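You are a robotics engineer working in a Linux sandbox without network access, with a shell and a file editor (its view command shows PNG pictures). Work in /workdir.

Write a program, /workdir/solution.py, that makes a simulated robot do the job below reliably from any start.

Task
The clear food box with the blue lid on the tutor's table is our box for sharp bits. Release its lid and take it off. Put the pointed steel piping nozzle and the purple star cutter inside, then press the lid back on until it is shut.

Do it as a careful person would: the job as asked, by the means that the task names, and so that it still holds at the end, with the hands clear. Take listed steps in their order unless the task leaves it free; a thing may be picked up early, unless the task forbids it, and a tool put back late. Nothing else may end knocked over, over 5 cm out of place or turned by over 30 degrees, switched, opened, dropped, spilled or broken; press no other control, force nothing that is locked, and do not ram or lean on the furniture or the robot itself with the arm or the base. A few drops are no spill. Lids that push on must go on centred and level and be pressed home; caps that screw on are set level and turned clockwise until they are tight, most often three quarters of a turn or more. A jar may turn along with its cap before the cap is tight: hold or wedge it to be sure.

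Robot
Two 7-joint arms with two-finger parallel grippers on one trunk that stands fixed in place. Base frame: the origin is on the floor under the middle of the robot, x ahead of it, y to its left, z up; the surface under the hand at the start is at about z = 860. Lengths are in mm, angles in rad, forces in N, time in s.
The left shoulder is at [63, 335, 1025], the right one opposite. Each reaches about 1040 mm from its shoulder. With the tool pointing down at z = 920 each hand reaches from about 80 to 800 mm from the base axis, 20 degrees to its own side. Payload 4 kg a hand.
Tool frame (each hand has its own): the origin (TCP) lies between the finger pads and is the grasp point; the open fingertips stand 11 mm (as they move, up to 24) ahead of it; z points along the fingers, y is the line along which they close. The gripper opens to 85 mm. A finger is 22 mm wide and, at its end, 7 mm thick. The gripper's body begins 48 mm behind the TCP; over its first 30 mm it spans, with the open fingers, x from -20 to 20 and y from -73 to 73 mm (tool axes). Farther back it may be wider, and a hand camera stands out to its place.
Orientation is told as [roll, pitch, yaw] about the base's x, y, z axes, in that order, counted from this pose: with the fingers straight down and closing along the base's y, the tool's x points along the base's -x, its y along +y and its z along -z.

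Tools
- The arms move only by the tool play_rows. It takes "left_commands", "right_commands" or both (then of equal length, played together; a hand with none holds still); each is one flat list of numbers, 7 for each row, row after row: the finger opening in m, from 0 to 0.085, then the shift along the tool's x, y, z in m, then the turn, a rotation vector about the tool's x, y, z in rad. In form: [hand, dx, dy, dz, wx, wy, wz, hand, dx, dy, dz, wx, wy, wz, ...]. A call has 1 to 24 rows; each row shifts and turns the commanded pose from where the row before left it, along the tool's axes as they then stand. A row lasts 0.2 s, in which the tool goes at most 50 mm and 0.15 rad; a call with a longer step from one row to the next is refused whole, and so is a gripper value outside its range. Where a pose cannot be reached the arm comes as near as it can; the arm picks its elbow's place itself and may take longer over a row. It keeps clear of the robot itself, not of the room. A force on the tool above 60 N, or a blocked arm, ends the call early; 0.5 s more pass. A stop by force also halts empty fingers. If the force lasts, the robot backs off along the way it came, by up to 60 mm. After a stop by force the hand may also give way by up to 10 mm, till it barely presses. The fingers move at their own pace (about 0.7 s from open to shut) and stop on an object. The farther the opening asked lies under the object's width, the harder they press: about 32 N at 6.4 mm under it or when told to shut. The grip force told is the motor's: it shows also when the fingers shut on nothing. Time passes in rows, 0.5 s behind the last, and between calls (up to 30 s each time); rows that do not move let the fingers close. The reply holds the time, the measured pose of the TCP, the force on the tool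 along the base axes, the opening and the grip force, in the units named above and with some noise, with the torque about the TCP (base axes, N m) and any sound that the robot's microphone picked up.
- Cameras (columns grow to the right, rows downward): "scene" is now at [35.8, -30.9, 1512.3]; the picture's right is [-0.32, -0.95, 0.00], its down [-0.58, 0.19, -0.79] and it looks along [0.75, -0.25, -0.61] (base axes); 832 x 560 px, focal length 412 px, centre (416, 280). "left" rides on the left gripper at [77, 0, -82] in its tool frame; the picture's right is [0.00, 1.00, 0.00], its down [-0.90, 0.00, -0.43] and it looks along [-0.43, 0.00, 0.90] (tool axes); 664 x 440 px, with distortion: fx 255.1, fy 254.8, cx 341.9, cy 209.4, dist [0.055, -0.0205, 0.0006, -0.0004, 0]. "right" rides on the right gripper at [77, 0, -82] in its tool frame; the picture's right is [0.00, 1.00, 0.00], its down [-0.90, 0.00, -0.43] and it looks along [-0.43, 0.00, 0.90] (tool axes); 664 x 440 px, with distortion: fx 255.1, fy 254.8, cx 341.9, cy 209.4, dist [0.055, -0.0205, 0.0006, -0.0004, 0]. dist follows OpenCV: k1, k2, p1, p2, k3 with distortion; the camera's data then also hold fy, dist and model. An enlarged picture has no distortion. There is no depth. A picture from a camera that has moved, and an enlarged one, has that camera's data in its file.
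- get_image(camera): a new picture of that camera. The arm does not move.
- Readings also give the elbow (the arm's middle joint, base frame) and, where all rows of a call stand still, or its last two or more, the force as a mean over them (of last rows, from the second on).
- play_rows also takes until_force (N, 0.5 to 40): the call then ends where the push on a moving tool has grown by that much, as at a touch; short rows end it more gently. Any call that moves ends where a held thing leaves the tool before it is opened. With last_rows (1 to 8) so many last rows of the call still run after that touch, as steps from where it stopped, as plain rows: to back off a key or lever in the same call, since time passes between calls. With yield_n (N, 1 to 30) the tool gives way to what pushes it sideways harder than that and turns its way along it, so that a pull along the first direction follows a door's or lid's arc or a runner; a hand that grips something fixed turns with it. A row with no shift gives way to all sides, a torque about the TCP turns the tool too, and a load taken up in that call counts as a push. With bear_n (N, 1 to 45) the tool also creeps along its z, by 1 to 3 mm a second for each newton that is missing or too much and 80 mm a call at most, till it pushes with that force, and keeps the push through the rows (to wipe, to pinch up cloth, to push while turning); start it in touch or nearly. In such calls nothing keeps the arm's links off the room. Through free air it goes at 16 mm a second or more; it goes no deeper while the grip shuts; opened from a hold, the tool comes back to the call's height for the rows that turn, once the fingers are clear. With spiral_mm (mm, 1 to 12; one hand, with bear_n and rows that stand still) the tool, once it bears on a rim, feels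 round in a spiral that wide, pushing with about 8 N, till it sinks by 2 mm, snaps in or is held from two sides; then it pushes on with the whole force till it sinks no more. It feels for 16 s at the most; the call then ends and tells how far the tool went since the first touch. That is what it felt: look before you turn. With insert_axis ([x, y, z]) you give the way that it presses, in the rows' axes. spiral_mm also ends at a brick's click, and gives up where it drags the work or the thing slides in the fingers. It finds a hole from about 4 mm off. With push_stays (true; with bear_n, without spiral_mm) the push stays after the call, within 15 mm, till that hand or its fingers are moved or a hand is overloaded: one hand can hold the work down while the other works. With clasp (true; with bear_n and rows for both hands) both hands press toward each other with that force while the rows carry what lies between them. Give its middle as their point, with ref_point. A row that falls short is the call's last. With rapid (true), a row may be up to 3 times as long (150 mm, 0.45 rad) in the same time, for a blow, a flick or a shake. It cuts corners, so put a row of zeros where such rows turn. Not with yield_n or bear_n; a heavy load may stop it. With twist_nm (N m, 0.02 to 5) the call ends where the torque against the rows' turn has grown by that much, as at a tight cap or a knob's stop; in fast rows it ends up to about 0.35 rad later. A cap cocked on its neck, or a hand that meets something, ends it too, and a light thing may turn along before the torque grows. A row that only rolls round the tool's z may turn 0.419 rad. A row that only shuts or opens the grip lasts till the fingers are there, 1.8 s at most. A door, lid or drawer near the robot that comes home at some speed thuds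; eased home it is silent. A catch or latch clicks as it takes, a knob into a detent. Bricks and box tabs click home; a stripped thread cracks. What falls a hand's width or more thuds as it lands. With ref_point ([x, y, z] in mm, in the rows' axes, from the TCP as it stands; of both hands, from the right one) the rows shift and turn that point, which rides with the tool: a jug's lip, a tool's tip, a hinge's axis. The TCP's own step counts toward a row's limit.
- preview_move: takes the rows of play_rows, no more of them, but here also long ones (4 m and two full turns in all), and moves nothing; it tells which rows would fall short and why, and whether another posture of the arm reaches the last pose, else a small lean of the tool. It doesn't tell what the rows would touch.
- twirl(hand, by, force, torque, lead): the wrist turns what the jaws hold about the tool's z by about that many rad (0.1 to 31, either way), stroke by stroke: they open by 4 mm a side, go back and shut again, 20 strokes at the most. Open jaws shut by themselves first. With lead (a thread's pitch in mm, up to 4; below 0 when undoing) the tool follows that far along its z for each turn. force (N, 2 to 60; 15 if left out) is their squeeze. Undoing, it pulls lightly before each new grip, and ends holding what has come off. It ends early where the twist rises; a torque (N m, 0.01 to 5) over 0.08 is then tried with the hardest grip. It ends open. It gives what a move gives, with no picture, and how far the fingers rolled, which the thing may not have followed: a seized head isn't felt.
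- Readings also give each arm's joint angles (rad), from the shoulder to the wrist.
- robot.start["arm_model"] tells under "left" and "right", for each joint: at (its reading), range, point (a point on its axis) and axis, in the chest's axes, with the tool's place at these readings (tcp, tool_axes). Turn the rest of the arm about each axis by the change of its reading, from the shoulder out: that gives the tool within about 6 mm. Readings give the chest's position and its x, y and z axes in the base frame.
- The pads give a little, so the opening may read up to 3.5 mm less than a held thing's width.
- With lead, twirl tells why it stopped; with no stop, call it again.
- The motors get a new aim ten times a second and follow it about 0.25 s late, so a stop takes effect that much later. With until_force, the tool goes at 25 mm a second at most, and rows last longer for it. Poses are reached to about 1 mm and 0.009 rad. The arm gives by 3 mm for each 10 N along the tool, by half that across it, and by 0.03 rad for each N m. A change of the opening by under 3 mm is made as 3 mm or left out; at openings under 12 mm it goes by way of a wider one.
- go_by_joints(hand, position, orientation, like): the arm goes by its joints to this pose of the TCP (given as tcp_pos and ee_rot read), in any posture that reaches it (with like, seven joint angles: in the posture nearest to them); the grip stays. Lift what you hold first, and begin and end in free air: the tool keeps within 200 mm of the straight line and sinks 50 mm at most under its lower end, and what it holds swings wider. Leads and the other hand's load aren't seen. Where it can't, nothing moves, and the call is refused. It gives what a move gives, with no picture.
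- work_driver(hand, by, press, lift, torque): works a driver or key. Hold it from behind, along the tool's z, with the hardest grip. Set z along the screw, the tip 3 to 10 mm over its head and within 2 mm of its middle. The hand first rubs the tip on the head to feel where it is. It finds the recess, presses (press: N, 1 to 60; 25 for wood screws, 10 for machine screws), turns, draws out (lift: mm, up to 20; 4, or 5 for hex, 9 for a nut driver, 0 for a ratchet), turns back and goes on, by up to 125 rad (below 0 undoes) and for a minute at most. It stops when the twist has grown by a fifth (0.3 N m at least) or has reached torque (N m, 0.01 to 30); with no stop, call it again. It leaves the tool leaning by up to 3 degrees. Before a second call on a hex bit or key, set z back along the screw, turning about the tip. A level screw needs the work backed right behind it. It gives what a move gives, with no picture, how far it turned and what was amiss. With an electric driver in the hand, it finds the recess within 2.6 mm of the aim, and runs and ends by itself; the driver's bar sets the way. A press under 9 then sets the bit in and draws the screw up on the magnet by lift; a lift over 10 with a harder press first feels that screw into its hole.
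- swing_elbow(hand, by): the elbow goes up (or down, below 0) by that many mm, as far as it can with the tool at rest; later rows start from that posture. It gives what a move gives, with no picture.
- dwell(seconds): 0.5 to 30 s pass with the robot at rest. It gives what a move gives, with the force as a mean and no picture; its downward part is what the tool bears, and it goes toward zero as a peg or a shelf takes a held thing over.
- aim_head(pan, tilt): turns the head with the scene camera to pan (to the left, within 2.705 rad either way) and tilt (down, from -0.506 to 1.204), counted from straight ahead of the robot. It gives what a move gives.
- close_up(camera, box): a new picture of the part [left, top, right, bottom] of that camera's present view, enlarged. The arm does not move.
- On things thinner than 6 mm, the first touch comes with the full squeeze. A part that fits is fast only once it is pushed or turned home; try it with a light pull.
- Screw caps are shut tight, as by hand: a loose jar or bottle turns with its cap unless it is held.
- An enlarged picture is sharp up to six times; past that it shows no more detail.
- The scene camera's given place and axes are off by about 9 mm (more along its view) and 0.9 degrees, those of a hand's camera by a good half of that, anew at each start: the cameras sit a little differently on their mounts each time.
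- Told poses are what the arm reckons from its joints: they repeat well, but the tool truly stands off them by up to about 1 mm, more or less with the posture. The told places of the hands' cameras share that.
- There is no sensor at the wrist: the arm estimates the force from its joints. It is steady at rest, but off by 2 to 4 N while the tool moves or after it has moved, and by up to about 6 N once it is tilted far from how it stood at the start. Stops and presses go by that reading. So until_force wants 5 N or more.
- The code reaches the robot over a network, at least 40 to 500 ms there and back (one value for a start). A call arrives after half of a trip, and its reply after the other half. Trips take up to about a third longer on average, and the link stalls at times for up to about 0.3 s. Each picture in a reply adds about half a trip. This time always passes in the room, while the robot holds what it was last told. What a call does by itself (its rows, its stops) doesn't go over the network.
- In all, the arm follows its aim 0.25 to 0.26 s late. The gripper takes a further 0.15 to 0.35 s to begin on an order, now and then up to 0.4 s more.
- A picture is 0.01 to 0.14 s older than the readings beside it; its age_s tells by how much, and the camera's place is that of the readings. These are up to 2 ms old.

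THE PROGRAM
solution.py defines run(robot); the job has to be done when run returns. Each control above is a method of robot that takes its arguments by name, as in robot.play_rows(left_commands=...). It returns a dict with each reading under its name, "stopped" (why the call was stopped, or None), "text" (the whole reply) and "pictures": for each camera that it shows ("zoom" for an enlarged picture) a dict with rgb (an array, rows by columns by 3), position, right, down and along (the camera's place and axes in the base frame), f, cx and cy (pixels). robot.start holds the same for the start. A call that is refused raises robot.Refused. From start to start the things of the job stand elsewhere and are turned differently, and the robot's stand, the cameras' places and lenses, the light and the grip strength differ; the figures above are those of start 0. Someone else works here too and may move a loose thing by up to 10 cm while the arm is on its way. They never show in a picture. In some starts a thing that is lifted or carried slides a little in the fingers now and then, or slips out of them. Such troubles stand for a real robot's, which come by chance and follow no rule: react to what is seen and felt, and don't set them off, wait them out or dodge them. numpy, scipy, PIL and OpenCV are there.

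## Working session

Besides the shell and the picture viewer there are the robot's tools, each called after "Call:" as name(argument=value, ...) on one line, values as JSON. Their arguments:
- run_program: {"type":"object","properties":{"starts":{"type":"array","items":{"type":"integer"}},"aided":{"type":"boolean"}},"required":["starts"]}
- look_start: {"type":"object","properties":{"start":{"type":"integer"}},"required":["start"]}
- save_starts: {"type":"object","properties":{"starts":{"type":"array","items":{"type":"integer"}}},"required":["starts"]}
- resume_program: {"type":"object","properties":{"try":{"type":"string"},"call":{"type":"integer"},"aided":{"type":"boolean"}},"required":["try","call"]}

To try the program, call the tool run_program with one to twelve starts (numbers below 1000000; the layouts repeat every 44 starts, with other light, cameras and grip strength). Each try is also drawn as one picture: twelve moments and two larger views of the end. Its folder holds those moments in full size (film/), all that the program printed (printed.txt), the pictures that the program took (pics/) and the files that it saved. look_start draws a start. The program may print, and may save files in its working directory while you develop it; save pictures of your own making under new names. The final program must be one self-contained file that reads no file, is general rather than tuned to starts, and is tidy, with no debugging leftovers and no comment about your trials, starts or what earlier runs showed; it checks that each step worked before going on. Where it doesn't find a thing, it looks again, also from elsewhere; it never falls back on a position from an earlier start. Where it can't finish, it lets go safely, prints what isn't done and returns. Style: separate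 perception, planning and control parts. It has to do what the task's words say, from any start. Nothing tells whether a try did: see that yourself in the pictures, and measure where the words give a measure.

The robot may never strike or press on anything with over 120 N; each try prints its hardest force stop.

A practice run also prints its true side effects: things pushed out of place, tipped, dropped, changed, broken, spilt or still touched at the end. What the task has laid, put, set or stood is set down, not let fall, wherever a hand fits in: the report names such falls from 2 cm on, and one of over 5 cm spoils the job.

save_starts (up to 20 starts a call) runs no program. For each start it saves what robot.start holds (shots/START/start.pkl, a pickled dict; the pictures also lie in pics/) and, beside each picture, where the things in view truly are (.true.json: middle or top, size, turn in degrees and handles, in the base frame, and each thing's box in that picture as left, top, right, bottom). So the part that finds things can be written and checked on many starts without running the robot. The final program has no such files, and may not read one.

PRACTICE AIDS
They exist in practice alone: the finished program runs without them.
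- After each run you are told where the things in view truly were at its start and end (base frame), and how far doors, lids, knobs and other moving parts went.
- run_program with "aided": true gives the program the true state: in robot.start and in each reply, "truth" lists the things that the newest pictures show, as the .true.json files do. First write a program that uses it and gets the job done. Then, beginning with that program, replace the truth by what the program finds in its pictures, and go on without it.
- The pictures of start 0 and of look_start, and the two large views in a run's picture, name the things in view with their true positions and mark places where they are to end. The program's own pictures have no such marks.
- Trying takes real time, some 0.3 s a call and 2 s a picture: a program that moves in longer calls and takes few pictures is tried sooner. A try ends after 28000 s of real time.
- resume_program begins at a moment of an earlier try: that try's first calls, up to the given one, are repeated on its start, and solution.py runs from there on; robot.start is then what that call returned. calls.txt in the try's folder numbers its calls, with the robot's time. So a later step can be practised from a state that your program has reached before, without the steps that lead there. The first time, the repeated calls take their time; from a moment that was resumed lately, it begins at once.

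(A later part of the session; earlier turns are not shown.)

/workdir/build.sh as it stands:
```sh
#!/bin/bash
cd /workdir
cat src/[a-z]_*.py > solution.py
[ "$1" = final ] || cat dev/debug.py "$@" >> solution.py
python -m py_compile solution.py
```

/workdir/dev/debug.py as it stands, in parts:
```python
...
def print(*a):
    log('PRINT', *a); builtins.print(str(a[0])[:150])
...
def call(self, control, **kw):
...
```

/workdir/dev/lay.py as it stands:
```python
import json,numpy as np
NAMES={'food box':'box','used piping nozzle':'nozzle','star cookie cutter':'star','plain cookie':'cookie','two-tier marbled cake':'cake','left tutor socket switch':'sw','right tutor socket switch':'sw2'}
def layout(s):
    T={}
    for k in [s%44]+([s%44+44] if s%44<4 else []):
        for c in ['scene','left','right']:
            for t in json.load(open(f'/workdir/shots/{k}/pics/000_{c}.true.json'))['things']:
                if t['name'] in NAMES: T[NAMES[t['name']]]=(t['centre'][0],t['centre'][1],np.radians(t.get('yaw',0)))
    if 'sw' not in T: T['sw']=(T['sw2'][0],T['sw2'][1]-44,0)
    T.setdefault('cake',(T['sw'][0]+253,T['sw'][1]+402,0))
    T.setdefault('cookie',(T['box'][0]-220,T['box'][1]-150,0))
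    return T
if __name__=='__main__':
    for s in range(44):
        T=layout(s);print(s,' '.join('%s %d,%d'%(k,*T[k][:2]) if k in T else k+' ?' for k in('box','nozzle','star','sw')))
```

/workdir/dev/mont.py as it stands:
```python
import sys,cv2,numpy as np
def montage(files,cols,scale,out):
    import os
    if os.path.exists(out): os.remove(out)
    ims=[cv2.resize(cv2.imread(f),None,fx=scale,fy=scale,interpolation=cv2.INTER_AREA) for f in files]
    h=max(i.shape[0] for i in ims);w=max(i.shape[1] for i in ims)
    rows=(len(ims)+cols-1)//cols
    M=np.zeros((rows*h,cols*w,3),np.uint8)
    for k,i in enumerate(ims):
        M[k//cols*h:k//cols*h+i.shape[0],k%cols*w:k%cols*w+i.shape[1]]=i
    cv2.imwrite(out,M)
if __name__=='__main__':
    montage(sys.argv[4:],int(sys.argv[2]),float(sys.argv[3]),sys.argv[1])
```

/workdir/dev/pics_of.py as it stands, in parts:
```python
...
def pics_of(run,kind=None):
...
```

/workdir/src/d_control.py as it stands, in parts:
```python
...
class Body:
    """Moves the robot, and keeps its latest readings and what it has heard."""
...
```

View /workdir/runs/034_start19/film.png

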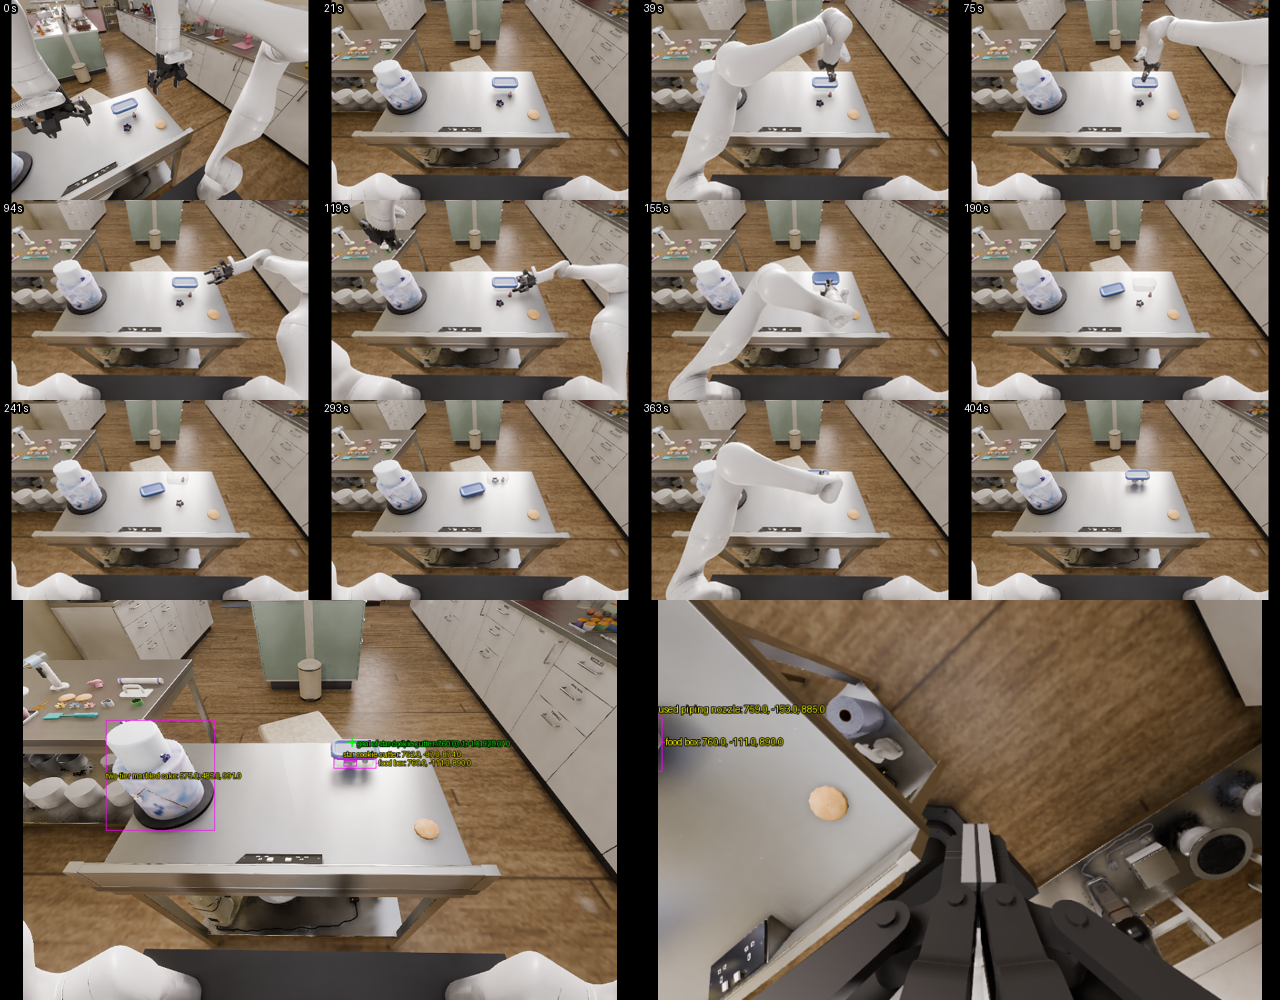

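Call:
run_program(starts=[22,23,24,25,26,27,28,29,30,31,32], aided=true)

```text
start 22: the program ran to its end; ended at 395 s after 200 calls; force stops 0; side effects: none; picture: runs/035_start22/film.png
truly, at the start (base frame, mm): food box middle [578.0, 30.0, 890.0], turned 90.0 degrees; used piping nozzle middle [670.0, 297.0, 881.0], turned -29.0 degrees; star cookie cutter middle [355.0, -286.0, 870.0], turned 18.0 degrees; right tutor socket switch middle [272.0, 127.0, 931.0], turned to -7.0 degrees (shut -7.0, open 7.0); left tutor socket switch middle [272.0, 83.0, 931.0], turned to -7.0 degrees (shut -7.0, open 7.0); plain cookie middle [358.0, -120.0, 864.0], turned 90.0 degrees; lid middle [578.0, 30.0, 919.0], turned 90.0 degrees; two-tier marbled cake middle [525.0, 485.0, 991.0], turned 90.0 degrees
truly, at the end (base frame, mm): food box middle [586.0, 33.0, 890.0], turned 88.0 degrees; used piping nozzle middle [583.0, -18.0, 885.0], turned -40.0 degrees; star cookie cutter middle [589.0, 47.0, 874.0], turned 34.0 degrees; two-tier marbled cake middle [525.0, 485.0, 991.0], turned 90.0 degrees
truly, parts that move: right tutor socket switch turns from -7 (shut) to 7 (open) degrees: -7 at the start, -7 to -7 on the way, -7 at the end; left tutor socket switch turns from -7 (shut) to 7 (open) degrees: -7 at the start, -7 to -7 on the way, -7 at the end
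Done: both sharp bits are in the shut box.

start 23: the program ran to its end; ended at 333 s after 196 calls; force stops 0; side effects: none; picture: runs/035_start23/film.png
truly, at the start (base frame, mm): food box middle [630.0, -192.0, 890.0], turned 90.0 degrees; used piping nozzle middle [630.0, 155.0, 881.0], turned 149.0 degrees; star cookie cutter middle [598.0, -426.0, 870.0], turned 63.0 degrees; right tutor socket switch middle [272.0, 77.0, 931.0], turned to -7.0 degrees (shut -7.0, open 7.0); left tutor socket switch middle [272.0, 33.0, 931.0], turned to -7.0 degrees (shut -7.0, open 7.0); plain cookie middle [410.0, -342.0, 864.0], turned 90.0 degrees; lid middle [630.0, -192.0, 919.0], turned 90.0 degrees; two-tier marbled cake middle [525.0, 435.0, 991.0], turned 90.0 degrees
truly, at the end (base frame, mm): food box middle [639.0, -191.0, 890.0], turned 88.0 degrees; used piping nozzle middle [641.0, -140.0, 885.0], turned 175.0 degrees; star cookie cutter middle [643.0, -207.0, 874.0], turned 72.0 degrees; two-tier marbled cake middle [525.0, 435.0, 991.0], turned 90.0 degrees; plain cookie middle [410.0, -342.0, 864.0], turned 90.0 degrees
truly, parts that move: right tutor socket switch turns from -7 (shut) to 7 (open) degrees: -7 at the start, -7 to -7 on the way, -7 at the end; left tutor socket switch turns from -7 (shut) to 7 (open) degrees: -7 at the start, -7 to -7 on the way, -7 at the end
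Trouble: the left hand lost what it held.
Done: both sharp bits are in the shut box.

start 24: the program ran to its end; ended at 383 s after 227 calls; force stops 0; side effects: none; picture: runs/035_start24/film.png
truly, at the start (base frame, mm): food box middle [662.0, 80.0, 890.0], turned 90.0 degrees; used piping nozzle middle [486.0, 224.0, 881.0], turned -143.0 degrees; star cookie cutter middle [734.0, -235.0, 870.0], turned 28.0 degrees; right tutor socket switch middle [272.0, 177.0, 931.0], turned to -7.0 degrees (shut -7.0, open 7.0); left tutor socket switch middle [272.0, 133.0, 931.0], turned to -7.0 degrees (shut -7.0, open 7.0); plain cookie middle [442.0, -70.0, 864.0], turned 90.0 degrees; lid middle [662.0, 80.0, 919.0], turned 90.0 degrees
truly, at the end (base frame, mm): food box middle [673.0, 81.0, 890.0], turned 89.0 degrees; used piping nozzle middle [672.0, 132.0, 885.0], turned -153.0 degrees; star cookie cutter middle [674.0, 74.0, 874.0], turned 12.0 degrees; two-tier marbled cake middle [525.0, 535.0, 991.0], turned 90.0 degrees
truly, parts that move: right tutor socket switch turns from -7 (shut) to 7 (open) degrees: -7 at the start, -7 to -7 on the way, -7 at the end; left tutor socket switch turns from -7 (shut) to 7 (open) degrees: -7 at the start, -7 to -7 on the way, -7 at the end
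Trouble: the right hand lost what it held.
Done: both sharp bits are in the shut box.

start 25: the program ran to its end; ended at 416 s after 197 calls; force stops 0; side effects: none; picture: runs/035_start25/film.png
truly, at the start (base frame, mm): food box middle [630.0, -128.0, 890.0], turned 90.0 degrees; used piping nozzle middle [575.0, 98.0, 881.0], turned -176.0 degrees; star cookie cutter middle [519.0, -232.0, 870.0], turned -37.0 degrees; right tutor socket switch middle [272.0, 77.0, 931.0], turned to -7.0 degrees (shut -7.0, open 7.0); left tutor socket switch middle [272.0, 33.0, 931.0], turned to -7.0 degrees (shut -7.0, open 7.0); plain cookie middle [410.0, -278.0, 864.0], turned 90.0 degrees; lid middle [630.0, -128.0, 919.0], turned 90.0 degrees; two-tier marbled cake middle [525.0, 435.0, 991.0], turned 90.0 degrees
truly, at the end (base frame, mm): food box middle [638.0, -126.0, 890.0], turned 90.0 degrees; used piping nozzle middle [640.0, -76.0, 885.0], turned -164.0 degrees; star cookie cutter middle [642.0, -142.0, 874.0], turned -36.0 degrees; two-tier marbled cake middle [525.0, 435.0, 991.0], turned 90.0 degrees
truly, parts that move: right tutor socket switch turns from -7 (shut) to 7 (open) degrees: -7 at the start, -7 to -7 on the way, -7 at the end; left tutor socket switch turns from -7 (shut) to 7 (open) degrees: -7 at the start, -7 to -7 on the way, -7 at the end
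Done: both sharp bits are in the shut box.

start 26: the program ran to its end; ended at 387 s after 201 calls; force stops 0; side effects: none; picture: runs/035_start26/film.png
truly, at the start (base frame, mm): food box middle [590.0, -20.0, 890.0], turned 90.0 degrees; used piping nozzle middle [500.0, 176.0, 881.0], turned -174.0 degrees; star cookie cutter middle [562.0, -327.0, 870.0], turned -102.0 degrees; plain cookie middle [370.0, -170.0, 864.0], turned 90.0 degrees; right tutor socket switch middle [272.0, 77.0, 931.0], turned to -7.0 degrees (shut -7.0, open 7.0); left tutor socket switch middle [272.0, 33.0, 931.0], turned to -7.0 degrees (shut -7.0, open 7.0); lid middle [590.0, -20.0, 919.0], turned 90.0 degrees; two-tier marbled cake middle [525.0, 435.0, 991.0], turned 90.0 degrees
truly, at the end (base frame, mm): food box middle [597.0, -21.0, 890.0], turned 89.0 degrees; used piping nozzle middle [598.0, 31.0, 885.0], turned 174.0 degrees; star cookie cutter middle [597.0, -38.0, 874.0], turned -101.0 degrees; two-tier marbled cake middle [525.0, 435.0, 991.0], turned 90.0 degrees
truly, parts that move: right tutor socket switch turns from -7 (shut) to 7 (open) degrees: -7 at the start, -7 to -7 on the way, -7 at the end; left tutor socket switch turns from -7 (shut) to 7 (open) degrees: -7 at the start, -7 to -7 on the way, -7 at the end
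Done: both sharp bits are in the shut box.

start 27: the program ran to its end; ended at 374 s after 201 calls; force stops 0; side effects: none; picture: runs/035_start27/film.png
truly, at the start (base frame, mm): food box middle [680.0, -162.0, 890.0], turned 90.0 degrees; used piping nozzle middle [696.0, -20.0, 881.0], turned 172.0 degrees; star cookie cutter middle [572.0, -187.0, 870.0], turned 59.0 degrees; right tutor socket switch middle [322.0, 77.0, 931.0], turned to -7.0 degrees (shut -7.0, open 7.0); left tutor socket switch middle [322.0, 33.0, 931.0], turned to -7.0 degrees (shut -7.0, open 7.0); plain cookie middle [460.0, -312.0, 864.0], turned 90.0 degrees; lid middle [680.0, -162.0, 919.0], turned 90.0 degrees
truly, at the end (base frame, mm): food box middle [689.0, -160.0, 890.0], turned 87.0 degrees; used piping nozzle middle [690.0, -109.0, 885.0], turned -159.0 degrees; star cookie cutter middle [690.0, -174.0, 874.0], turned 41.0 degrees; two-tier marbled cake middle [575.0, 435.0, 991.0], turned 90.0 degrees
truly, parts that move: right tutor socket switch turns from -7 (shut) to 7 (open) degrees: -7 at the start, -7 to -7 on the way, -7 at the end; left tutor socket switch turns from -7 (shut) to 7 (open) degrees: -7 at the start, -7 to -7 on the way, -7 at the end
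Done: both sharp bits are in the shut box.

start 28: the program ran to its end; ended at 325 s after 194 calls; force stops 0; side effects: none; picture: runs/035_start28/film.png
truly, at the start (base frame, mm): food box middle [630.0, -178.0, 890.0], turned 90.0 degrees; used piping nozzle middle [479.0, 168.0, 881.0], turned 133.0 degrees; star cookie cutter middle [736.0, -300.0, 870.0], turned -52.0 degrees; right tutor socket switch middle [272.0, 77.0, 931.0], turned to -7.0 degrees (shut -7.0, open 7.0); left tutor socket switch middle [272.0, 33.0, 931.0], turned to -7.0 degrees (shut -7.0, open 7.0); plain cookie middle [410.0, -328.0, 864.0], turned 90.0 degrees; two-tier marbled cake middle [525.0, 435.0, 991.0], turned 90.0 degrees; lid middle [630.0, -178.0, 919.0], turned 90.0 degrees
truly, at the end (base frame, mm): food box middle [640.0, -175.0, 890.0], turned 90.0 degrees; used piping nozzle middle [642.0, -124.0, 885.0], turned 145.0 degrees; star cookie cutter middle [640.0, -184.0, 874.0], turned -71.0 degrees; two-tier marbled cake middle [525.0, 435.0, 991.0], turned 90.0 degrees; plain cookie middle [410.0, -328.0, 864.0], turned 90.0 degrees
truly, parts that move: right tutor socket switch turns from -7 (shut) to 7 (open) degrees: -7 at the start, -7 to -7 on the way, -7 at the end; left tutor socket switch turns from -7 (shut) to 7 (open) degrees: -7 at the start, -7 to -7 on the way, -7 at the end
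Done: both sharp bits are in the shut box.

start 29: the program ran to its end; ended at 451 s after 214 calls; force stops 0; side effects: none; picture: runs/035_start29/film.png
truly, at the start (base frame, mm): food box middle [630.0, 21.0, 890.0], turned 90.0 degrees; used piping nozzle middle [786.0, 307.0, 881.0], turned -30.0 degrees; star cookie cutter middle [525.0, -251.0, 870.0], turned 48.0 degrees; right tutor socket switch middle [272.0, 177.0, 931.0], turned to -7.0 degrees (shut -7.0, open 7.0); plain cookie middle [410.0, -129.0, 864.0], turned 90.0 degrees; left tutor socket switch middle [272.0, 133.0, 931.0], turned to -7.0 degrees (shut -7.0, open 7.0); lid middle [630.0, 21.0, 919.0], turned 90.0 degrees; two-tier marbled cake middle [525.0, 535.0, 991.0], turned 90.0 degrees
truly, at the end (base frame, mm): food box middle [640.0, 25.0, 890.0], turned 90.0 degrees; used piping nozzle middle [639.0, -28.0, 885.0], turned -116.0 degrees; star cookie cutter middle [641.0, 33.0, 874.0], turned 72.0 degrees; two-tier marbled cake middle [525.0, 535.0, 991.0], turned 90.0 degrees
truly, parts that move: right tutor socket switch turns from -7 (shut) to 7 (open) degrees: -7 at the start, -7 to -7 on the way, -7 at the end; left tutor socket switch turns from -7 (shut) to 7 (open) degrees: -7 at the start, -7 to -7 on the way, -7 at the end
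Trouble: the right fingers shut to 0 mm instead of 52.
Done: both sharp bits are in the shut box.

start 30: the program ran to its end; ended at 430 s after 255 calls; force stops 0; side effects: none; picture: runs/035_start30/film.png
truly, at the start (base frame, mm): food box middle [596.0, -20.0, 890.0], turned 90.0 degrees; used piping nozzle middle [403.0, 251.0, 881.0], turned 33.0 degrees; star cookie cutter middle [531.0, -420.0, 870.0], turned 87.0 degrees; right tutor socket switch middle [272.0, 77.0, 931.0], turned to -7.0 degrees (shut -7.0, open 7.0); left tutor socket switch middle [272.0, 33.0, 931.0], turned to -7.0 degrees (shut -7.0, open 7.0); lid middle [596.0, -20.0, 919.0], turned 90.0 degrees; plain cookie middle [376.0, -170.0, 864.0], turned 90.0 degrees; two-tier marbled cake middle [525.0, 435.0, 991.0], turned 90.0 degrees
truly, at the end (base frame, mm): food box middle [598.0, -18.0, 890.0], turned 90.0 degrees; used piping nozzle middle [598.0, 33.0, 885.0], turned 42.0 degrees; star cookie cutter middle [591.0, -35.0, 874.0], turned 111.0 degrees; lid middle [600.0, -229.0, 878.0], turned 91.0 degrees; plain cookie middle [376.0, -170.0, 864.0], turned 90.0 degrees; left tutor socket switch middle [272.0, 33.0, 931.0], turned to -7.0 degrees (shut -7.0, open 7.0); right tutor socket switch middle [272.0, 77.0, 931.0], turned to -7.0 degrees (shut -7.0, open 7.0)
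truly, parts that move: right tutor socket switch turns from -7 (shut) to 7 (open) degrees: -7 at the start, -7 to -7 on the way, -7 at the end; left tutor socket switch turns from -7 (shut) to 7 (open) degrees: -7 at the start, -7 to -7 on the way, -7 at the end
Trouble: the right hand lost what it held.
Trouble: the open box is not seen.
Trouble: the open box is not seen.
Trouble: the open box is not seen.
Trouble: the open box is not seen.
Trouble: the open box is not seen.
Trouble: the open box is not seen.
Trouble: the open box is not seen.
Trouble: no hand has a free route.
Trouble: the open box is not seen.
Trouble: the open box is not seen.
Not done: the lid is not shut.

start 31: the program ran to its end; ended at 365 s after 196 calls; force stops 0; side effects: none; picture: runs/035_start31/film.png
truly, at the start (base frame, mm): food box middle [630.0, -139.0, 890.0], turned 90.0 degrees; used piping nozzle middle [408.0, 162.0, 881.0], turned 145.0 degrees; star cookie cutter middle [438.0, -371.0, 870.0], turned -72.0 degrees; left tutor socket switch middle [272.0, 83.0, 931.0], turned to -7.0 degrees (shut -7.0, open 7.0); right tutor socket switch middle [272.0, 127.0, 931.0], turned to -7.0 degrees (shut -7.0, open 7.0); plain cookie middle [410.0, -289.0, 864.0], turned 90.0 degrees; lid middle [630.0, -139.0, 919.0], turned 90.0 degrees
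truly, at the end (base frame, mm): food box middle [639.0, -136.0, 890.0], turned 90.0 degrees; used piping nozzle middle [640.0, -86.0, 885.0], turned 135.0 degrees; star cookie cutter middle [643.0, -154.0, 874.0], turned 8.0 degrees; two-tier marbled cake middle [525.0, 485.0, 991.0], turned 90.0 degrees
truly, parts that move: left tutor socket switch turns from -7 (shut) to 7 (open) degrees: -7 at the start, -7 to -7 on the way, -7 at the end; right tutor socket switch turns from -7 (shut) to 7 (open) degrees: -7 at the start, -7 to -7 on the way, -7 at the end
Done: both sharp bits are in the shut box.

start 32: the program ran to its end; ended at 383 s after 220 calls; force stops 0; side effects: none; picture: runs/035_start32/film.png
truly, at the start (base frame, mm): food box middle [680.0, 27.0, 890.0], turned 90.0 degrees; used piping nozzle middle [554.0, 6.0, 881.0], turned -135.0 degrees; star cookie cutter middle [658.0, -310.0, 870.0], turned -54.0 degrees; plain cookie middle [460.0, -123.0, 864.0], turned 90.0 degrees; right tutor socket switch middle [322.0, 77.0, 931.0], turned to -7.0 degrees (shut -7.0, open 7.0); left tutor socket switch middle [322.0, 33.0, 931.0], turned to -7.0 degrees (shut -7.0, open 7.0); lid middle [680.0, 27.0, 919.0], turned 90.0 degrees
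truly, at the end (base frame, mm): food box middle [688.0, 28.0, 890.0], turned 89.0 degrees; used piping nozzle middle [688.0, -21.0, 885.0], turned -126.0 degrees; star cookie cutter middle [688.0, 34.0, 874.0], turned -67.0 degrees; two-tier marbled cake middle [575.0, 435.0, 991.0], turned 90.0 degrees
truly, parts that move: right tutor socket switch turns from -7 (shut) to 7 (open) degrees: -7 at the start, -7 to -7 on the way, -7 at the end; left tutor socket switch turns from -7 (shut) to 7 (open) degrees: -7 at the start, -7 to -7 on the way, -7 at the end
Trouble: the left hand does not see the nozzle.
Done: both sharp bits are in the shut box.
```

```bash
cd /workdir; for f in runs/034*/log.txt; do grep -A8 press_lid $f | grep -c . >/dev/null; grep 'snap' $f | cut -c1-120; tail -3 $f | grep ' = ' | cut -c1-140; done
```

```text
 403.4    #207 play l 24 {'until_force': 34.0} [682.0, 106.8, 950.0] [-0.004, 0.3, 2.443] F [-3.0, -0.5, 3.7] M [0.0, -0
 413.0  =  lid scene (688.3 102.1 911.0 y-92.7 t0.0)  truth ([687.0, 102.0, 919.0], 88.0, 0, 407)
 375.4    #204 play r 24 {'until_force': 34.0} [632.4, -119.7, 949.1] [-0.005, 0.155, -2.785] F [-0.3, -1.3, 4.5] M [-0.
 382.5  =  lid scene (636.8 -120.3 911.0 y-90.2 t0.0)  truth ([637.0, -119.0, 919.0], 90.0, 0, 379)
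 377.4    #215 play r 24 {'until_force': 34.0} [785.5, -17.3, 950.3] [0.011, 0.494, -2.789] F [-1.0, 0.5, 2.4] M [-0.11,
 384.8  =  lid scene (795.2 -14.3 911.0 y-92.5 t0.0)  truth ([795.0, -15.0, 919.0], 88.0, 0, 381)
 394.8    #209 play r 24 {'until_force': 34.0} [754.4, -114.3, 949.0] [0.0, 0.307, -2.795] F [-1.2, 0.5, 4.3] M [-0.12, 
 402.0  =  lid scene (763.4 -112.7 911.0 y-89.9 t0.0)  truth ([760.0, -111.0, 919.0], 90.0, 0, 398)
 370.2    #215 play r 24 {'until_force': 34.0} [633.8, -18.3, 948.8] [-0.007, 0.133, -2.794] F [-0.8, 1.7, 4.2] M [-0.34
 377.2  =  lid scene (635.3 -17.6 911.0 y-87.7 t0.0)  truth ([636.0, -19.0, 919.0], 93.0, 0, 373)
 341.9    #195 play r 24 {'until_force': 34.0} [636.1, -129.1, 949.1] [-0.002, 0.143, -2.808] F [-1.3, -0.4, 4.9] M [0.1
 348.6  =  lid scene (639.9 -127.9 911.0 y-91.0 t0.0)  truth ([639.0, -129.0, 919.0], 89.0, 0, 345)
```

```bash
cd /workdir; for s in 23 24 29 32; do echo "== $s"; grep -v 'go_b\|fit ' runs/035_start$s/log.txt | grep -B7 -A14 'Trouble' | sed 's/ M \[[^]]*\]//' | cut -c1-165; done
```

```text
== 23
 121.2    #72 play r 14  [631.1, -311.7, 910.4] [-0.005, 1.122, -1.576] F [-0.6, 3.6, -1.0] gap 85.1  
 122.6    #73 play r 4  [630.5, -330.1, 954.2] [-0.004, 1.121, -1.576] F [0.1, 3.9, -1.3] gap 85.1  
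 129.3 >> lay_lid_down left #74
 129.3  =  in hand [0.8 0.7 0.1 0.6 0.6 0.8] (622.3 -192.4 956.3 y-88.9 t16.0) ([619.0, -192.0, 964.0], 90.0, 15, 129)
 130.8    #76 play l 1  [559.7, -191.8, 953.0] [-1.241, 0.005, 1.575] F [-0.4, -3.3, 0.7] gap 20.3  
 134.4    #77 play l 14  [504.8, -4.1, 963.8] [-0.962, 0.005, 1.924] F [0.0, -4.4, 0.5] gap 20.3  
 135.7    #78 play l 13 {'until_force': 8.0} [504.4, -4.8, 942.0] [-0.96, 0.013, 1.925] F [-0.3, -3.0, 1.2] gap 0.0 STOP stopped in row 5 (left hand): the held thing
 135.7 PRINT Trouble: the left hand lost what it held.
 135.7 >> let_go #78
 138.9    #79 play l 13  [454.7, -23.1, 978.9] [-0.96, 0.013, 1.923] F [0.9, -3.0, 1.2] gap 14.7  
 140.0    #80 play l 2  [455.0, -22.7, 1008.8] [-0.958, 0.012, 1.925] F [0.1, -3.2, -1.2] gap 14.7  
 145.7 >> survey #82
 145.7  =  lid scene (573.1 16.2 870.0 y-96.2 t0.0)  truth ([574.0, 14.0, 878.0], 84.0, 0, 140)
 145.7  =  box scene (630.1 -191.8 860.0 y89.8 t0.0)  truth ([631.0, -191.0, 890.0], 88.0, 0, 146)
 145.7  =  nozzle scene (630.7 158.2 860.0 y0.0 t0.0)  truth ([630.0, 155.0, 881.0], 149.0, 0, 146)
 145.7  =  star scene (598.1 -430.0 860.0 y63.0 t0.0)  truth ([598.0, -426.0, 870.0], 63.0, 0, 146)
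 145.7 >> put_in nozzle #88
 156.0    #89 play r 1  [358.0, -579.4, 1221.0] [0.0, 0.136, 2.444] F [-0.9, -0.4, -1.0] gap 38.4  
 162.3  -  plan right cost 2.5 (630.3 -141.8 864.0 y89.8 t0.0) [0.62, 0.79, 0.0, 0.87, -0.15, 1.16, 1.36] [0.63, 0.79, 0.01, 0.87, -0.17, 1.17, 1.36]
 162.3  =  nozzle right (630.5 154.5 860.0 y0.0 t0.0)  truth ([630.0, 155.0, 881.0], 149.0, 0, 162)
 165.7    #94 play r 8  [618.1, 132.3, 951.0] [0.001, 0.352, -2.093] F [-0.2, 1.8, 0.7] gap 38.4  
 165.7       icing [630.6 154.5 884.4] 0.0
== 24
 229.1    #134 play r 4  [720.9, -244.4, 935.9] [-0.004, 0.354, -2.66] F [-1.0, -2.0, -0.7] gap 70.3  
 229.1  =  star right (733.6 -236.7 860.0 y27.3 t0.0)  truth ([734.0, -235.0, 870.0], 28.0, 0, 229)
 230.5    #137 play r 1  [721.2, -243.0, 936.1] [0.007, 0.349, -2.667] F [-0.2, -1.6, -1.2] gap 70.3  
 233.1    #138 play r 10 {'until_force': 8.0} [735.9, -234.8, 889.6] [-0.003, 0.353, -2.669] F [-0.8, -0.8, -0.1] gap 70.3  
 235.0    #139 play r 1  [735.9, -235.2, 889.7] [-0.003, 0.352, -2.663] F [-0.7, -0.9, -0.1] gap 52.5  
 236.9    #140 play r 6  [736.3, -235.0, 973.2] [-0.002, 0.352, -2.663] F [-0.4, 0.1, -1.1] gap 52.5  
 239.6    #141 play r 22  [703.7, -88.0, 972.8] [0.0, 0.349, -2.845] F [-0.5, -1.7, -0.7] gap 12.9 STOP stopped in row 11 (right hand): the held thing left the tool;
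 239.6 PRINT Trouble: the right hand lost what it held.
 239.6 >> let_go #141
 243.3 >> survey #142
 243.3  =  lid scene (567.3 -164.4 870.0 y-89.3 t0.0)  truth ([566.0, -164.0, 878.0], 91.0, 0, 240)
 243.3  =  box scene (663.7 81.1 860.0 y89.5 t0.0)  truth ([664.0, 82.0, 890.0], 90.0, 0, 243)
 243.3  =  star scene (721.8 -112.7 860.0 y60.4 t0.0)  truth ([722.0, -112.0, 870.0], -12.0, 0, 243)
 243.3 >> put_in star #147
 250.3    #148 play r 1  [358.2, -578.9, 1220.6] [0.004, 0.144, 2.44] F [0.6, -1.1, -0.8] gap 70.3  
 254.0  -  plan right cost 4.3 (663.6 74.1 864.0 y6.4 t0.0) [0.43, 0.71, -0.0, 1.08, 0.23, 1.07, -0.72] [0.43, 0.71, -0.01, 1.08, 0.24, 1.08, -0.73]
 254.0  =  star right (721.2 -112.4 860.0 y60.1 t0.0)  truth ([722.0, -112.0, 870.0], -12.0, 0, 254)
 255.9    #152 play r 4  [707.2, -110.1, 936.3] [0.002, 0.351, 2.935] F [-0.9, -0.7, -0.5] gap 70.3  
 255.9  =  star right (721.3 -112.2 860.0 y60.2 t0.0)  truth ([722.0, -112.0, 870.0], -12.0, 0, 256)
 257.4    #155 play r 1  [707.0, -109.1, 937.0] [-0.005, 0.349, 2.941] F [-1.2, -1.1, -1.3] gap 70.3  
 260.2    #156 play r 11 {'until_force': 8.0} [723.9, -111.3, 889.0] [0.004, 0.351, 2.934] F [-0.7, -2.0, -0.3] gap 70.3  
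 262.4    #157 play r 1  [724.0, -111.7, 889.4] [0.004, 0.352, 2.934] F [-0.3, -1.5, -0.6] gap 52.5  
== 29
 259.8  -  plan right cost 2.8 (631.4 30.3 864.0 y0.4 t0.0) [0.23, 0.33, 0.0, 1.66, 0.11, 1.04, -0.7] [0.22, 0.34, -0.02, 1.65, 0.11, 1.04, -0.71]
 259.8  =  star right (524.9 -253.6 860.0 y47.5 t0.0)  truth ([525.0, -251.0, 870.0], 48.0, 0, 260)
 263.2    #121 play r 4  [523.6, -254.0, 939.3] [0.0, 0.146, 2.716] F [-0.2, -0.7, 0.4] gap 70.6  
 263.2  =  star right (525.2 -253.5 860.0 y47.5 t0.0)  truth ([525.0, -251.0, 870.0], 48.0, 0, 263)
 266.0    #124 play r 1  [524.2, -252.6, 939.7] [0.002, 0.155, 2.714] F [-0.3, -1.8, -1.7] gap 70.6  
 269.1    #125 play r 11 {'until_force': 8.0} [531.0, -256.2, 889.6] [0.002, 0.154, 2.714] F [0.3, -1.0, 0.0] gap 70.6  
 271.3    #126 play r 1  [531.1, -255.9, 889.8] [-0.005, 0.152, 2.714] F [0.3, -1.4, -0.3] gap 0.0  
 271.3 PRINT Trouble: the right fingers shut to 0 mm instead of 52.
 271.3 >> let_go #126
 275.1    #127 play r 14  [522.8, -251.4, 953.2] [-0.005, 0.153, 2.714] F [0.0, -1.3, -1.7] gap 0.0  
 276.7    #128 play r 3  [521.8, -251.8, 983.6] [-0.005, 0.152, 2.714] F [0.3, -0.6, -1.8] gap 0.0  
 280.2 >> survey #129
 280.2  =  lid scene (571.9 219.6 870.0 y-49.6 t0.0)  truth ([571.0, 220.0, 878.0], 131.0, 0, 242)
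 280.2  =  box scene (631.4 23.3 860.0 y90.4 t0.0)  truth ([633.0, 24.0, 890.0], 90.0, 0, 280)
 280.2  =  star scene (577.1 -250.1 860.0 y47.8 t0.0)  truth ([577.0, -246.0, 870.0], 48.0, 0, 280)
 280.2 >> put_in star #134
 291.0    #135 play r 1  [358.4, -579.2, 1221.5] [-0.005, 0.141, 2.44] F [0.8, -0.6, -0.9] gap 69.8  
 294.6  -  plan right cost 2.8 (631.4 30.3 864.0 y0.4 t0.0) [0.21, 0.45, 0.0, 1.48, 0.1, 1.1, -0.68] [0.22, 0.45, 0.0, 1.47, 0.1, 1.1, -0.68]
 294.6  =  star right (577.9 -248.2 860.0 y47.6 t0.0)  truth ([577.0, -246.0, 870.0], 48.0, 0, 295)
 298.0    #139 play r 4  [576.5, -247.6, 939.9] [-0.005, 0.15, 2.717] F [-1.9, -1.4, 0.4] gap 69.8  
 298.0  =  star right (577.9 -248.1 860.0 y47.6 t0.0)  truth ([577.0, -246.0, 870.0], 48.0, 0, 298)
 300.8    #142 play r 1  [577.0, -247.3, 940.1] [0.002, 0.155, 2.719] F [-1.6, -1.6, -0.5] gap 69.8  
== 32
  69.3 >> make_room #41
  69.3 >> set_aside nozzle #41
  78.3    #42 play l 1  [357.5, 579.4, 1220.8] [0.002, 0.145, -2.438] F [-0.7, 1.0, 0.6] gap 37.9  
  83.4  -  plan left cost 0.8 (509.6 -49.5 860.0 y0.0 t0.0) [0.57, 0.72, -0.0, 0.93, -0.0, 1.49, 0.33] [0.58, 0.72, 0.0, 0.93, -0.0, 1.49, 0.32]
  83.4  =  nozzle left (554.8 6.3 860.0 y0.0 t0.0)  truth ([554.0, 6.0, 881.0], -135.0, 0, 83)
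  86.1    #47 play l 8  [554.9, 7.6, 955.7] [0.002, -0.003, -3.136] F [-0.4, 0.7, 0.7] gap 37.9  
  86.1  =  nozzle left False  truth ([509.0, -31.0, 881.0], -134.0, 0, 86)
  86.1 PRINT Trouble: the left hand does not see the nozzle.
  86.1 >> let_go #48
  89.8    #49 play l 14  [555.1, 7.4, 1021.4] [0.002, -0.002, -3.138] F [-0.9, -0.1, -0.3] gap 37.9  
  91.0    #50 play l 3  [555.1, 7.4, 1052.0] [0.002, -0.002, -3.138] F [0.3, 0.4, -1.5] gap 37.9  
  96.1 >> survey #52
  96.1  =  lid scene (679.9 28.8 911.0 y89.8 t0.0)  truth ([680.0, 27.0, 919.0], 90.0, 0, 91)
  96.1  =  nozzle scene (506.4 -32.9 860.0 y0.0 t0.0)  truth ([505.0, -35.0, 881.0], -134.0, 0, 96)
  96.1  =  star scene (655.3 -304.4 860.0 y17.4 t0.0)  truth ([658.0, -310.0, 870.0], -54.0, 0, 96)
  96.1 >> open_box #56
 105.0  -  plan right cost 0.3 (679.9 28.8 860.0 y89.8 t0.0) [-0.09, 1.0, -0.0, 1.13, -1.14, 1.41, 2.11] [-0.12, 1.0, -0.05, 1.13, -1.11, 1.39, 2.1]
 105.0  =  lid right (679.0 29.1 911.0 y90.2 t0.0)  truth ([680.0, 27.0, 919.0], 90.0, 0, 105)
 107.3    #60 play r 4  [679.3, -89.6, 910.9] [-0.002, 1.121, -1.567] F [-0.1, -1.5, 0.8] gap 85.2  
 107.3  =  lid right (679.0 29.0 911.0 y90.2 t0.0)  truth ([680.0, 27.0, 919.0], 90.0, 0, 107)
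 109.0    #63 play r 1  [679.3, -91.0, 910.0] [0.0, 1.119, -1.567] F [-0.3, -1.6, 0.5] gap 85.2  
 109.8    #64 play r 1  [679.3, -89.5, 909.4] [-0.002, 1.126, -1.568] F [-1.2, -1.9, 0.2] gap 85.2  
```

```bash
cd /workdir; grep -v 'go_b' runs/035_start30/log.txt | grep -B12 -A45 'lost what' | sed 's/ M \[[^]]*\]//' | cut -c1-165
```

```text
 223.1    #128 play r 2  [525.0, -417.0, 990.3] [0.0, 0.002, 2.768] F [-0.4, 1.8, 0.3] gap 70.6  
 226.3  -  plan right cost 2.4 (596.4 -33.9 864.0 y178.6 t0.0) [-0.1, 0.65, 0.0, 1.12, 0.0, 1.38, -0.24] [-0.1, 0.65, -0.0, 1.11, 0.0, 1.38, -0.24]
 226.3       fit star [0.99, 0.26]
 226.3  =  star right (628.3 -389.8 860.0 y16.5 t0.0)  truth ([626.0, -388.0, 870.0], 88.0, 0, 226)
 228.3    #132 play r 4  [619.7, -387.4, 940.2] [-0.002, 0.002, 2.799] F [-1.2, 1.0, 0.8] gap 70.6  
 228.3       fit star [0.99, 0.29]
 228.3  =  star right (628.0 -389.6 860.0 y16.5 t0.0)  truth ([626.0, -388.0, 870.0], 88.0, 0, 228)
 229.8    #135 play r 1  [620.5, -386.6, 940.5] [-0.002, 0.004, 2.799] F [-1.4, 1.1, 0.5] gap 70.6  
 232.7    #136 play r 11 {'until_force': 8.0} [620.5, -386.6, 889.5] [0.0, -0.005, 2.8] F [0.2, 1.3, 0.4] gap 70.6  
 234.6    #137 play r 1  [620.5, -386.5, 889.9] [0.0, -0.005, 2.8] F [0.2, 1.4, 0.4] gap 52.3  
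 236.5    #138 play r 6  [619.2, -386.4, 974.1] [0.009, 0.0, 2.8] F [1.9, 1.6, -0.2] gap 52.3  
 241.9    #139 play r 24  [587.1, -34.4, 975.0] [0.0, 0.002, 3.12] F [1.6, 1.4, 1.1] gap 26.9 STOP stopped in row 24 (right hand): the held thing left the tool; the 
 241.9 PRINT Trouble: the right hand lost what it held.
 241.9 >> let_go #139
 245.7 >> survey #140
 245.7       fit lid [1.0, 1.0, 1.0]
 245.7  =  lid scene (601.4 -227.2 870.0 y-89.5 t0.0)  truth ([600.0, -229.0, 878.0], 91.0, 0, 242)
 245.7       fit box [0.42, 0.42, 0.45]
 245.7  =  box scene (596.8 -17.9 860.0 y88.6 t0.0)  truth ([598.0, -18.0, 890.0], 90.0, 0, 246)
 245.7       fit star [0.2, 0.19]
 245.7  =  star scene False  truth ([591.0, -35.0, 874.0], 111.0, 0, 246)
 245.7 >> search star #145
 250.8    #146 play r 1  [357.8, -578.8, 1221.3] [-0.002, 0.14, 2.442] F [1.3, 0.9, -0.4] gap 85.0  
 254.4  -  plan right cost 0.1 None [-0.17, 0.19, -0.0, 1.78, -0.1, 0.76, 0.22] [-0.16, 0.19, 0.01, 1.78, -0.1, 0.76, 0.22]
 254.4       fit star [0.0, 0.25]
 254.4  =  star right False  truth ([591.0, -35.0, 874.0], 111.0, 0, 254)
 258.1  -  plan right cost 0.1 None [0.6, 0.68, 0.0, 1.01, 0.16, 1.06, -0.39] [0.62, 0.68, 0.02, 1.0, 0.14, 1.07, -0.39]
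 258.1       fit star [0.96, 0.29]
 258.1  =  star right (593.2 -38.6 860.0 y38.9 t0.0)  truth ([591.0, -35.0, 874.0], 111.0, 0, 258)
 258.1 >> put_in star #152
 258.1 >> search star #152
 261.2  -  plan right cost 0.1 None [0.72, 0.35, -0.0, 1.56, 0.34, 0.94, -0.88] [0.73, 0.34, 0.01, 1.57, 0.34, 0.93, -0.89]
 261.2       fit star [0.99, 0.18]
 261.2  =  star right (594.5 -36.6 860.0 y39.0 t0.0)  truth ([591.0, -35.0, 874.0], 111.0, 0, 261)
 267.1 >> survey #157
 267.1       fit lid [1.0, 1.0, 1.0]
 267.1  =  lid scene (601.4 -227.2 870.0 y-89.5 t0.0)  truth ([600.0, -229.0, 878.0], 91.0, 0, 264)
 267.1       fit box [0.42, 0.42, 0.45]
 267.1  =  box scene (596.8 -17.9 860.0 y88.6 t0.0)  truth ([598.0, -18.0, 890.0], 90.0, 0, 267)
 267.1 >> put_lid_on #161
 272.1    #162 play l 1  [358.4, 579.1, 1220.6] [0.002, 0.141, -2.44] F [-0.4, -0.4, -1.5] gap 85.0  
 278.1  -  plan left cost 0.2 None [0.75, 0.52, 0.0, 1.36, 0.34, 0.97, -0.91] [0.75, 0.52, -0.0, 1.36, 0.35, 0.98, -0.91]
 278.1       fit box [0.13, 0.13]
 278.1  =  box left False  truth ([598.0, -18.0, 890.0], 90.0, 0, 278)
 278.1 PRINT Trouble: the open box is not seen.
 278.1 >> let_go #165
 284.4 >> survey #167
 284.4       fit lid [1.0, 1.0, 1.0]
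 284.4  =  lid scene (601.4 -227.2 870.0 y-89.5 t0.0)  truth ([600.0, -229.0, 878.0], 91.0, 0, 278)
 284.4       fit box [0.42, 0.42, 0.45]
 284.4  =  box scene (596.8 -17.9 860.0 y88.6 t0.0)  truth ([598.0, -18.0, 890.0], 90.0, 0, 284)
 284.4 >> put_lid_on #171
 293.3  -  plan left cost 0.2 None [0.75, 0.52, 0.0, 1.36, 0.34, 0.97, -0.91] [0.76, 0.52, 0.0, 1.36, 0.34, 0.97, -0.9]
 293.3       fit box [0.06, 0.1]
 293.3  =  box left False  truth ([598.0, -18.0, 890.0], 90.0, 0, 293)
 293.3 PRINT Trouble: the open box is not seen.
 293.3 >> let_go #174
 299.6 >> survey #176
```

```bash
cd /workdir; cat > /tmp/t3.py <<'EOF'
from off import *
from pics_of import *
from mont import montage
fs=[]
for m,w,z in pics_of('runs/035_start30','box'):
    print(round(m['t']),m['camera'],w,z)
    if 275<m['t']<295 and m['camera']!='scene': fs+= [w]+z[:1]
for m,w,z in pics_of('runs/035_start30','star'):
    if 245<m['t']<256: fs+= [w]+z[:1]
montage(fs[:6],2,0.9,'/tmp/o.png')
EOF
./py /tmp/t3.py | head -12
```

```text
152 scene runs/035_start30/pics/101_scene.png ['runs/035_start30/pics/103_zoom.png', 'runs/035_start30/pics/104_zoom.png']
186 left runs/035_start30/pics/124_left.png []
186 scene runs/035_start30/pics/125_scene.png ['runs/035_start30/pics/126_zoom.png', 'runs/035_start30/pics/127_zoom.png']
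202 left runs/035_start30/pics/135_left.png []
210 scene runs/035_start30/pics/140_scene.png ['runs/035_start30/pics/142_zoom.png', 'runs/035_start30/pics/143_zoom.png']
246 scene runs/035_start30/pics/167_scene.png ['runs/035_start30/pics/169_zoom.png', 'runs/035_start30/pics/170_zoom.png']
267 scene runs/035_start30/pics/185_scene.png ['runs/035_start30/pics/187_zoom.png', 'runs/035_start30/pics/188_zoom.png']
278 left runs/035_start30/pics/192_left.png []
284 scene runs/035_start30/pics/196_scene.png ['runs/035_start30/pics/198_zoom.png', 'runs/035_start30/pics/199_zoom.png']
293 left runs/035_start30/pics/202_left.png []
300 scene runs/035_start30/pics/206_scene.png ['runs/035_start30/pics/208_zoom.png', 'runs/035_start30/pics/209_zoom.png']
309 left runs/035_start30/pics/212_left.png []
```

View /tmp/o.png

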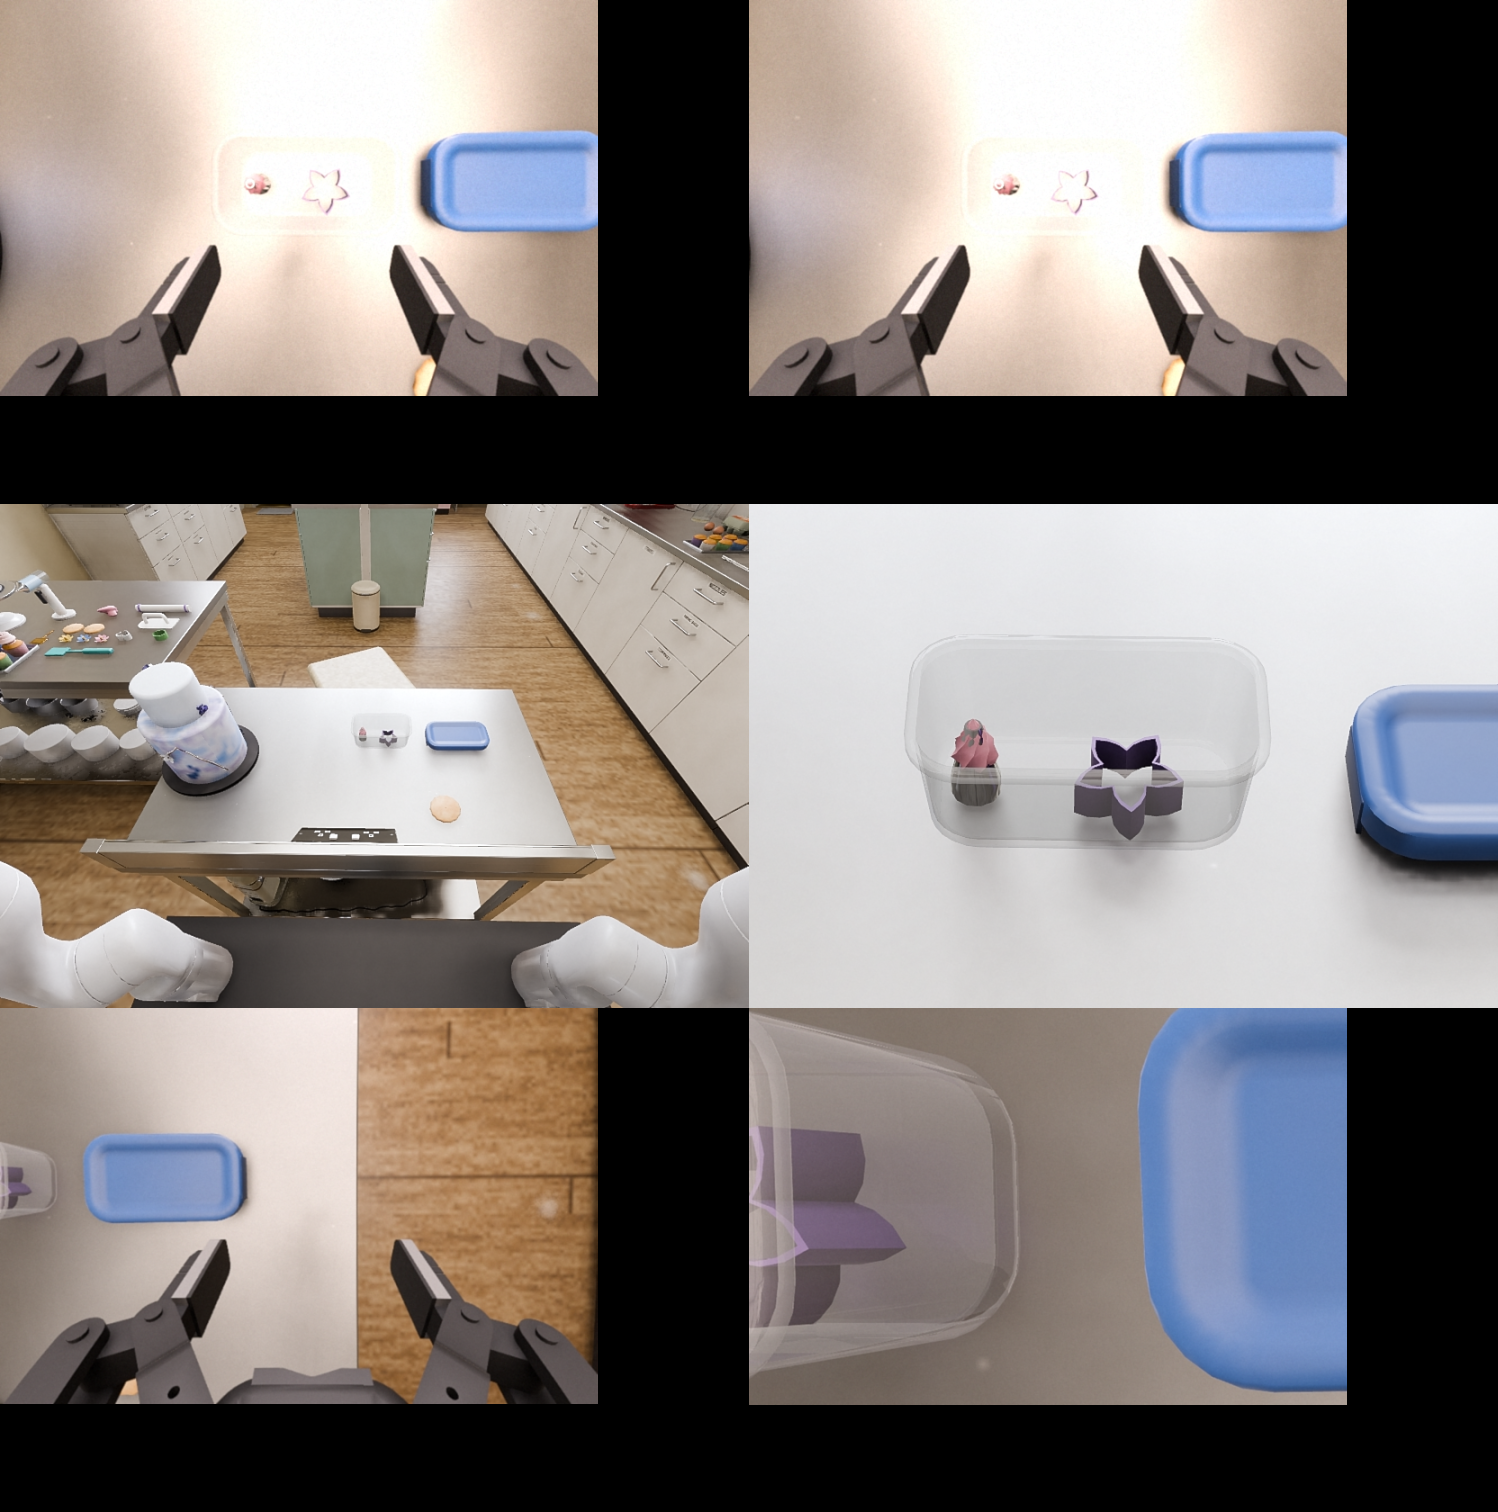

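```bash
cd /workdir; cat > /tmp/peek.py <<'EOF'
def run(robot):
    body = Body(robot)
    body.call('get_image', camera='left')
    body.call('close_up', camera='left', box=[222,120,462,280]); 
    body.call('close_up', camera='left', box=[150,70,540,330]); 
EOF
./build.sh /tmp/peek.py
```

```text
(no output)
```

Call:
resume_program(try="035_start30", call=164, aided=true)

```text
start 30: the program ran to its end; ended at 279 s after 3 calls; force stops 0; side effects: none; picture: runs/036_start30/film.png
truly, at the start (base frame, mm): food box middle [596.0, -20.0, 890.0], turned 90.0 degrees; used piping nozzle middle [403.0, 251.0, 881.0], turned 33.0 degrees; star cookie cutter middle [531.0, -420.0, 870.0], turned 87.0 degrees; right tutor socket switch middle [272.0, 77.0, 931.0], turned to -7.0 degrees (shut -7.0, open 7.0); left tutor socket switch middle [272.0, 33.0, 931.0], turned to -7.0 degrees (shut -7.0, open 7.0); lid middle [596.0, -20.0, 919.0], turned 90.0 degrees; plain cookie middle [376.0, -170.0, 864.0], turned 90.0 degrees; two-tier marbled cake middle [525.0, 435.0, 991.0], turned 90.0 degrees
truly, at the end (base frame, mm): food box middle [598.0, -18.0, 890.0], turned 90.0 degrees; used piping nozzle middle [598.0, 33.0, 885.0], turned 42.0 degrees; star cookie cutter middle [591.0, -35.0, 874.0], turned 111.0 degrees; lid middle [600.0, -229.0, 878.0], turned 91.0 degrees; plain cookie middle [376.0, -170.0, 864.0], turned 90.0 degrees; left tutor socket switch middle [272.0, 33.0, 931.0], turned to -7.0 degrees (shut -7.0, open 7.0); right tutor socket switch middle [272.0, 77.0, 931.0], turned to -7.0 degrees (shut -7.0, open 7.0)
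truly, parts that move: right tutor socket switch turns from -7 (shut) to 7 (open) degrees: -7 at the start, -7 to -7 on the way, -7 at the end; left tutor socket switch turns from -7 (shut) to 7 (open) degrees: -7 at the start, -7 to -7 on the way, -7 at the end
```

```bash
cd /workdir; d=$(ls -d runs/036*); ls $d/pics | tail; ./py dev/mont.py /tmp/o.png 2 1 $(ls $d/pics/*zoom.png | tail -2)
```

```text
197_left.json
197_left.png
198_zoom.json
198_zoom.png
199_zoom.json
199_zoom.png
```

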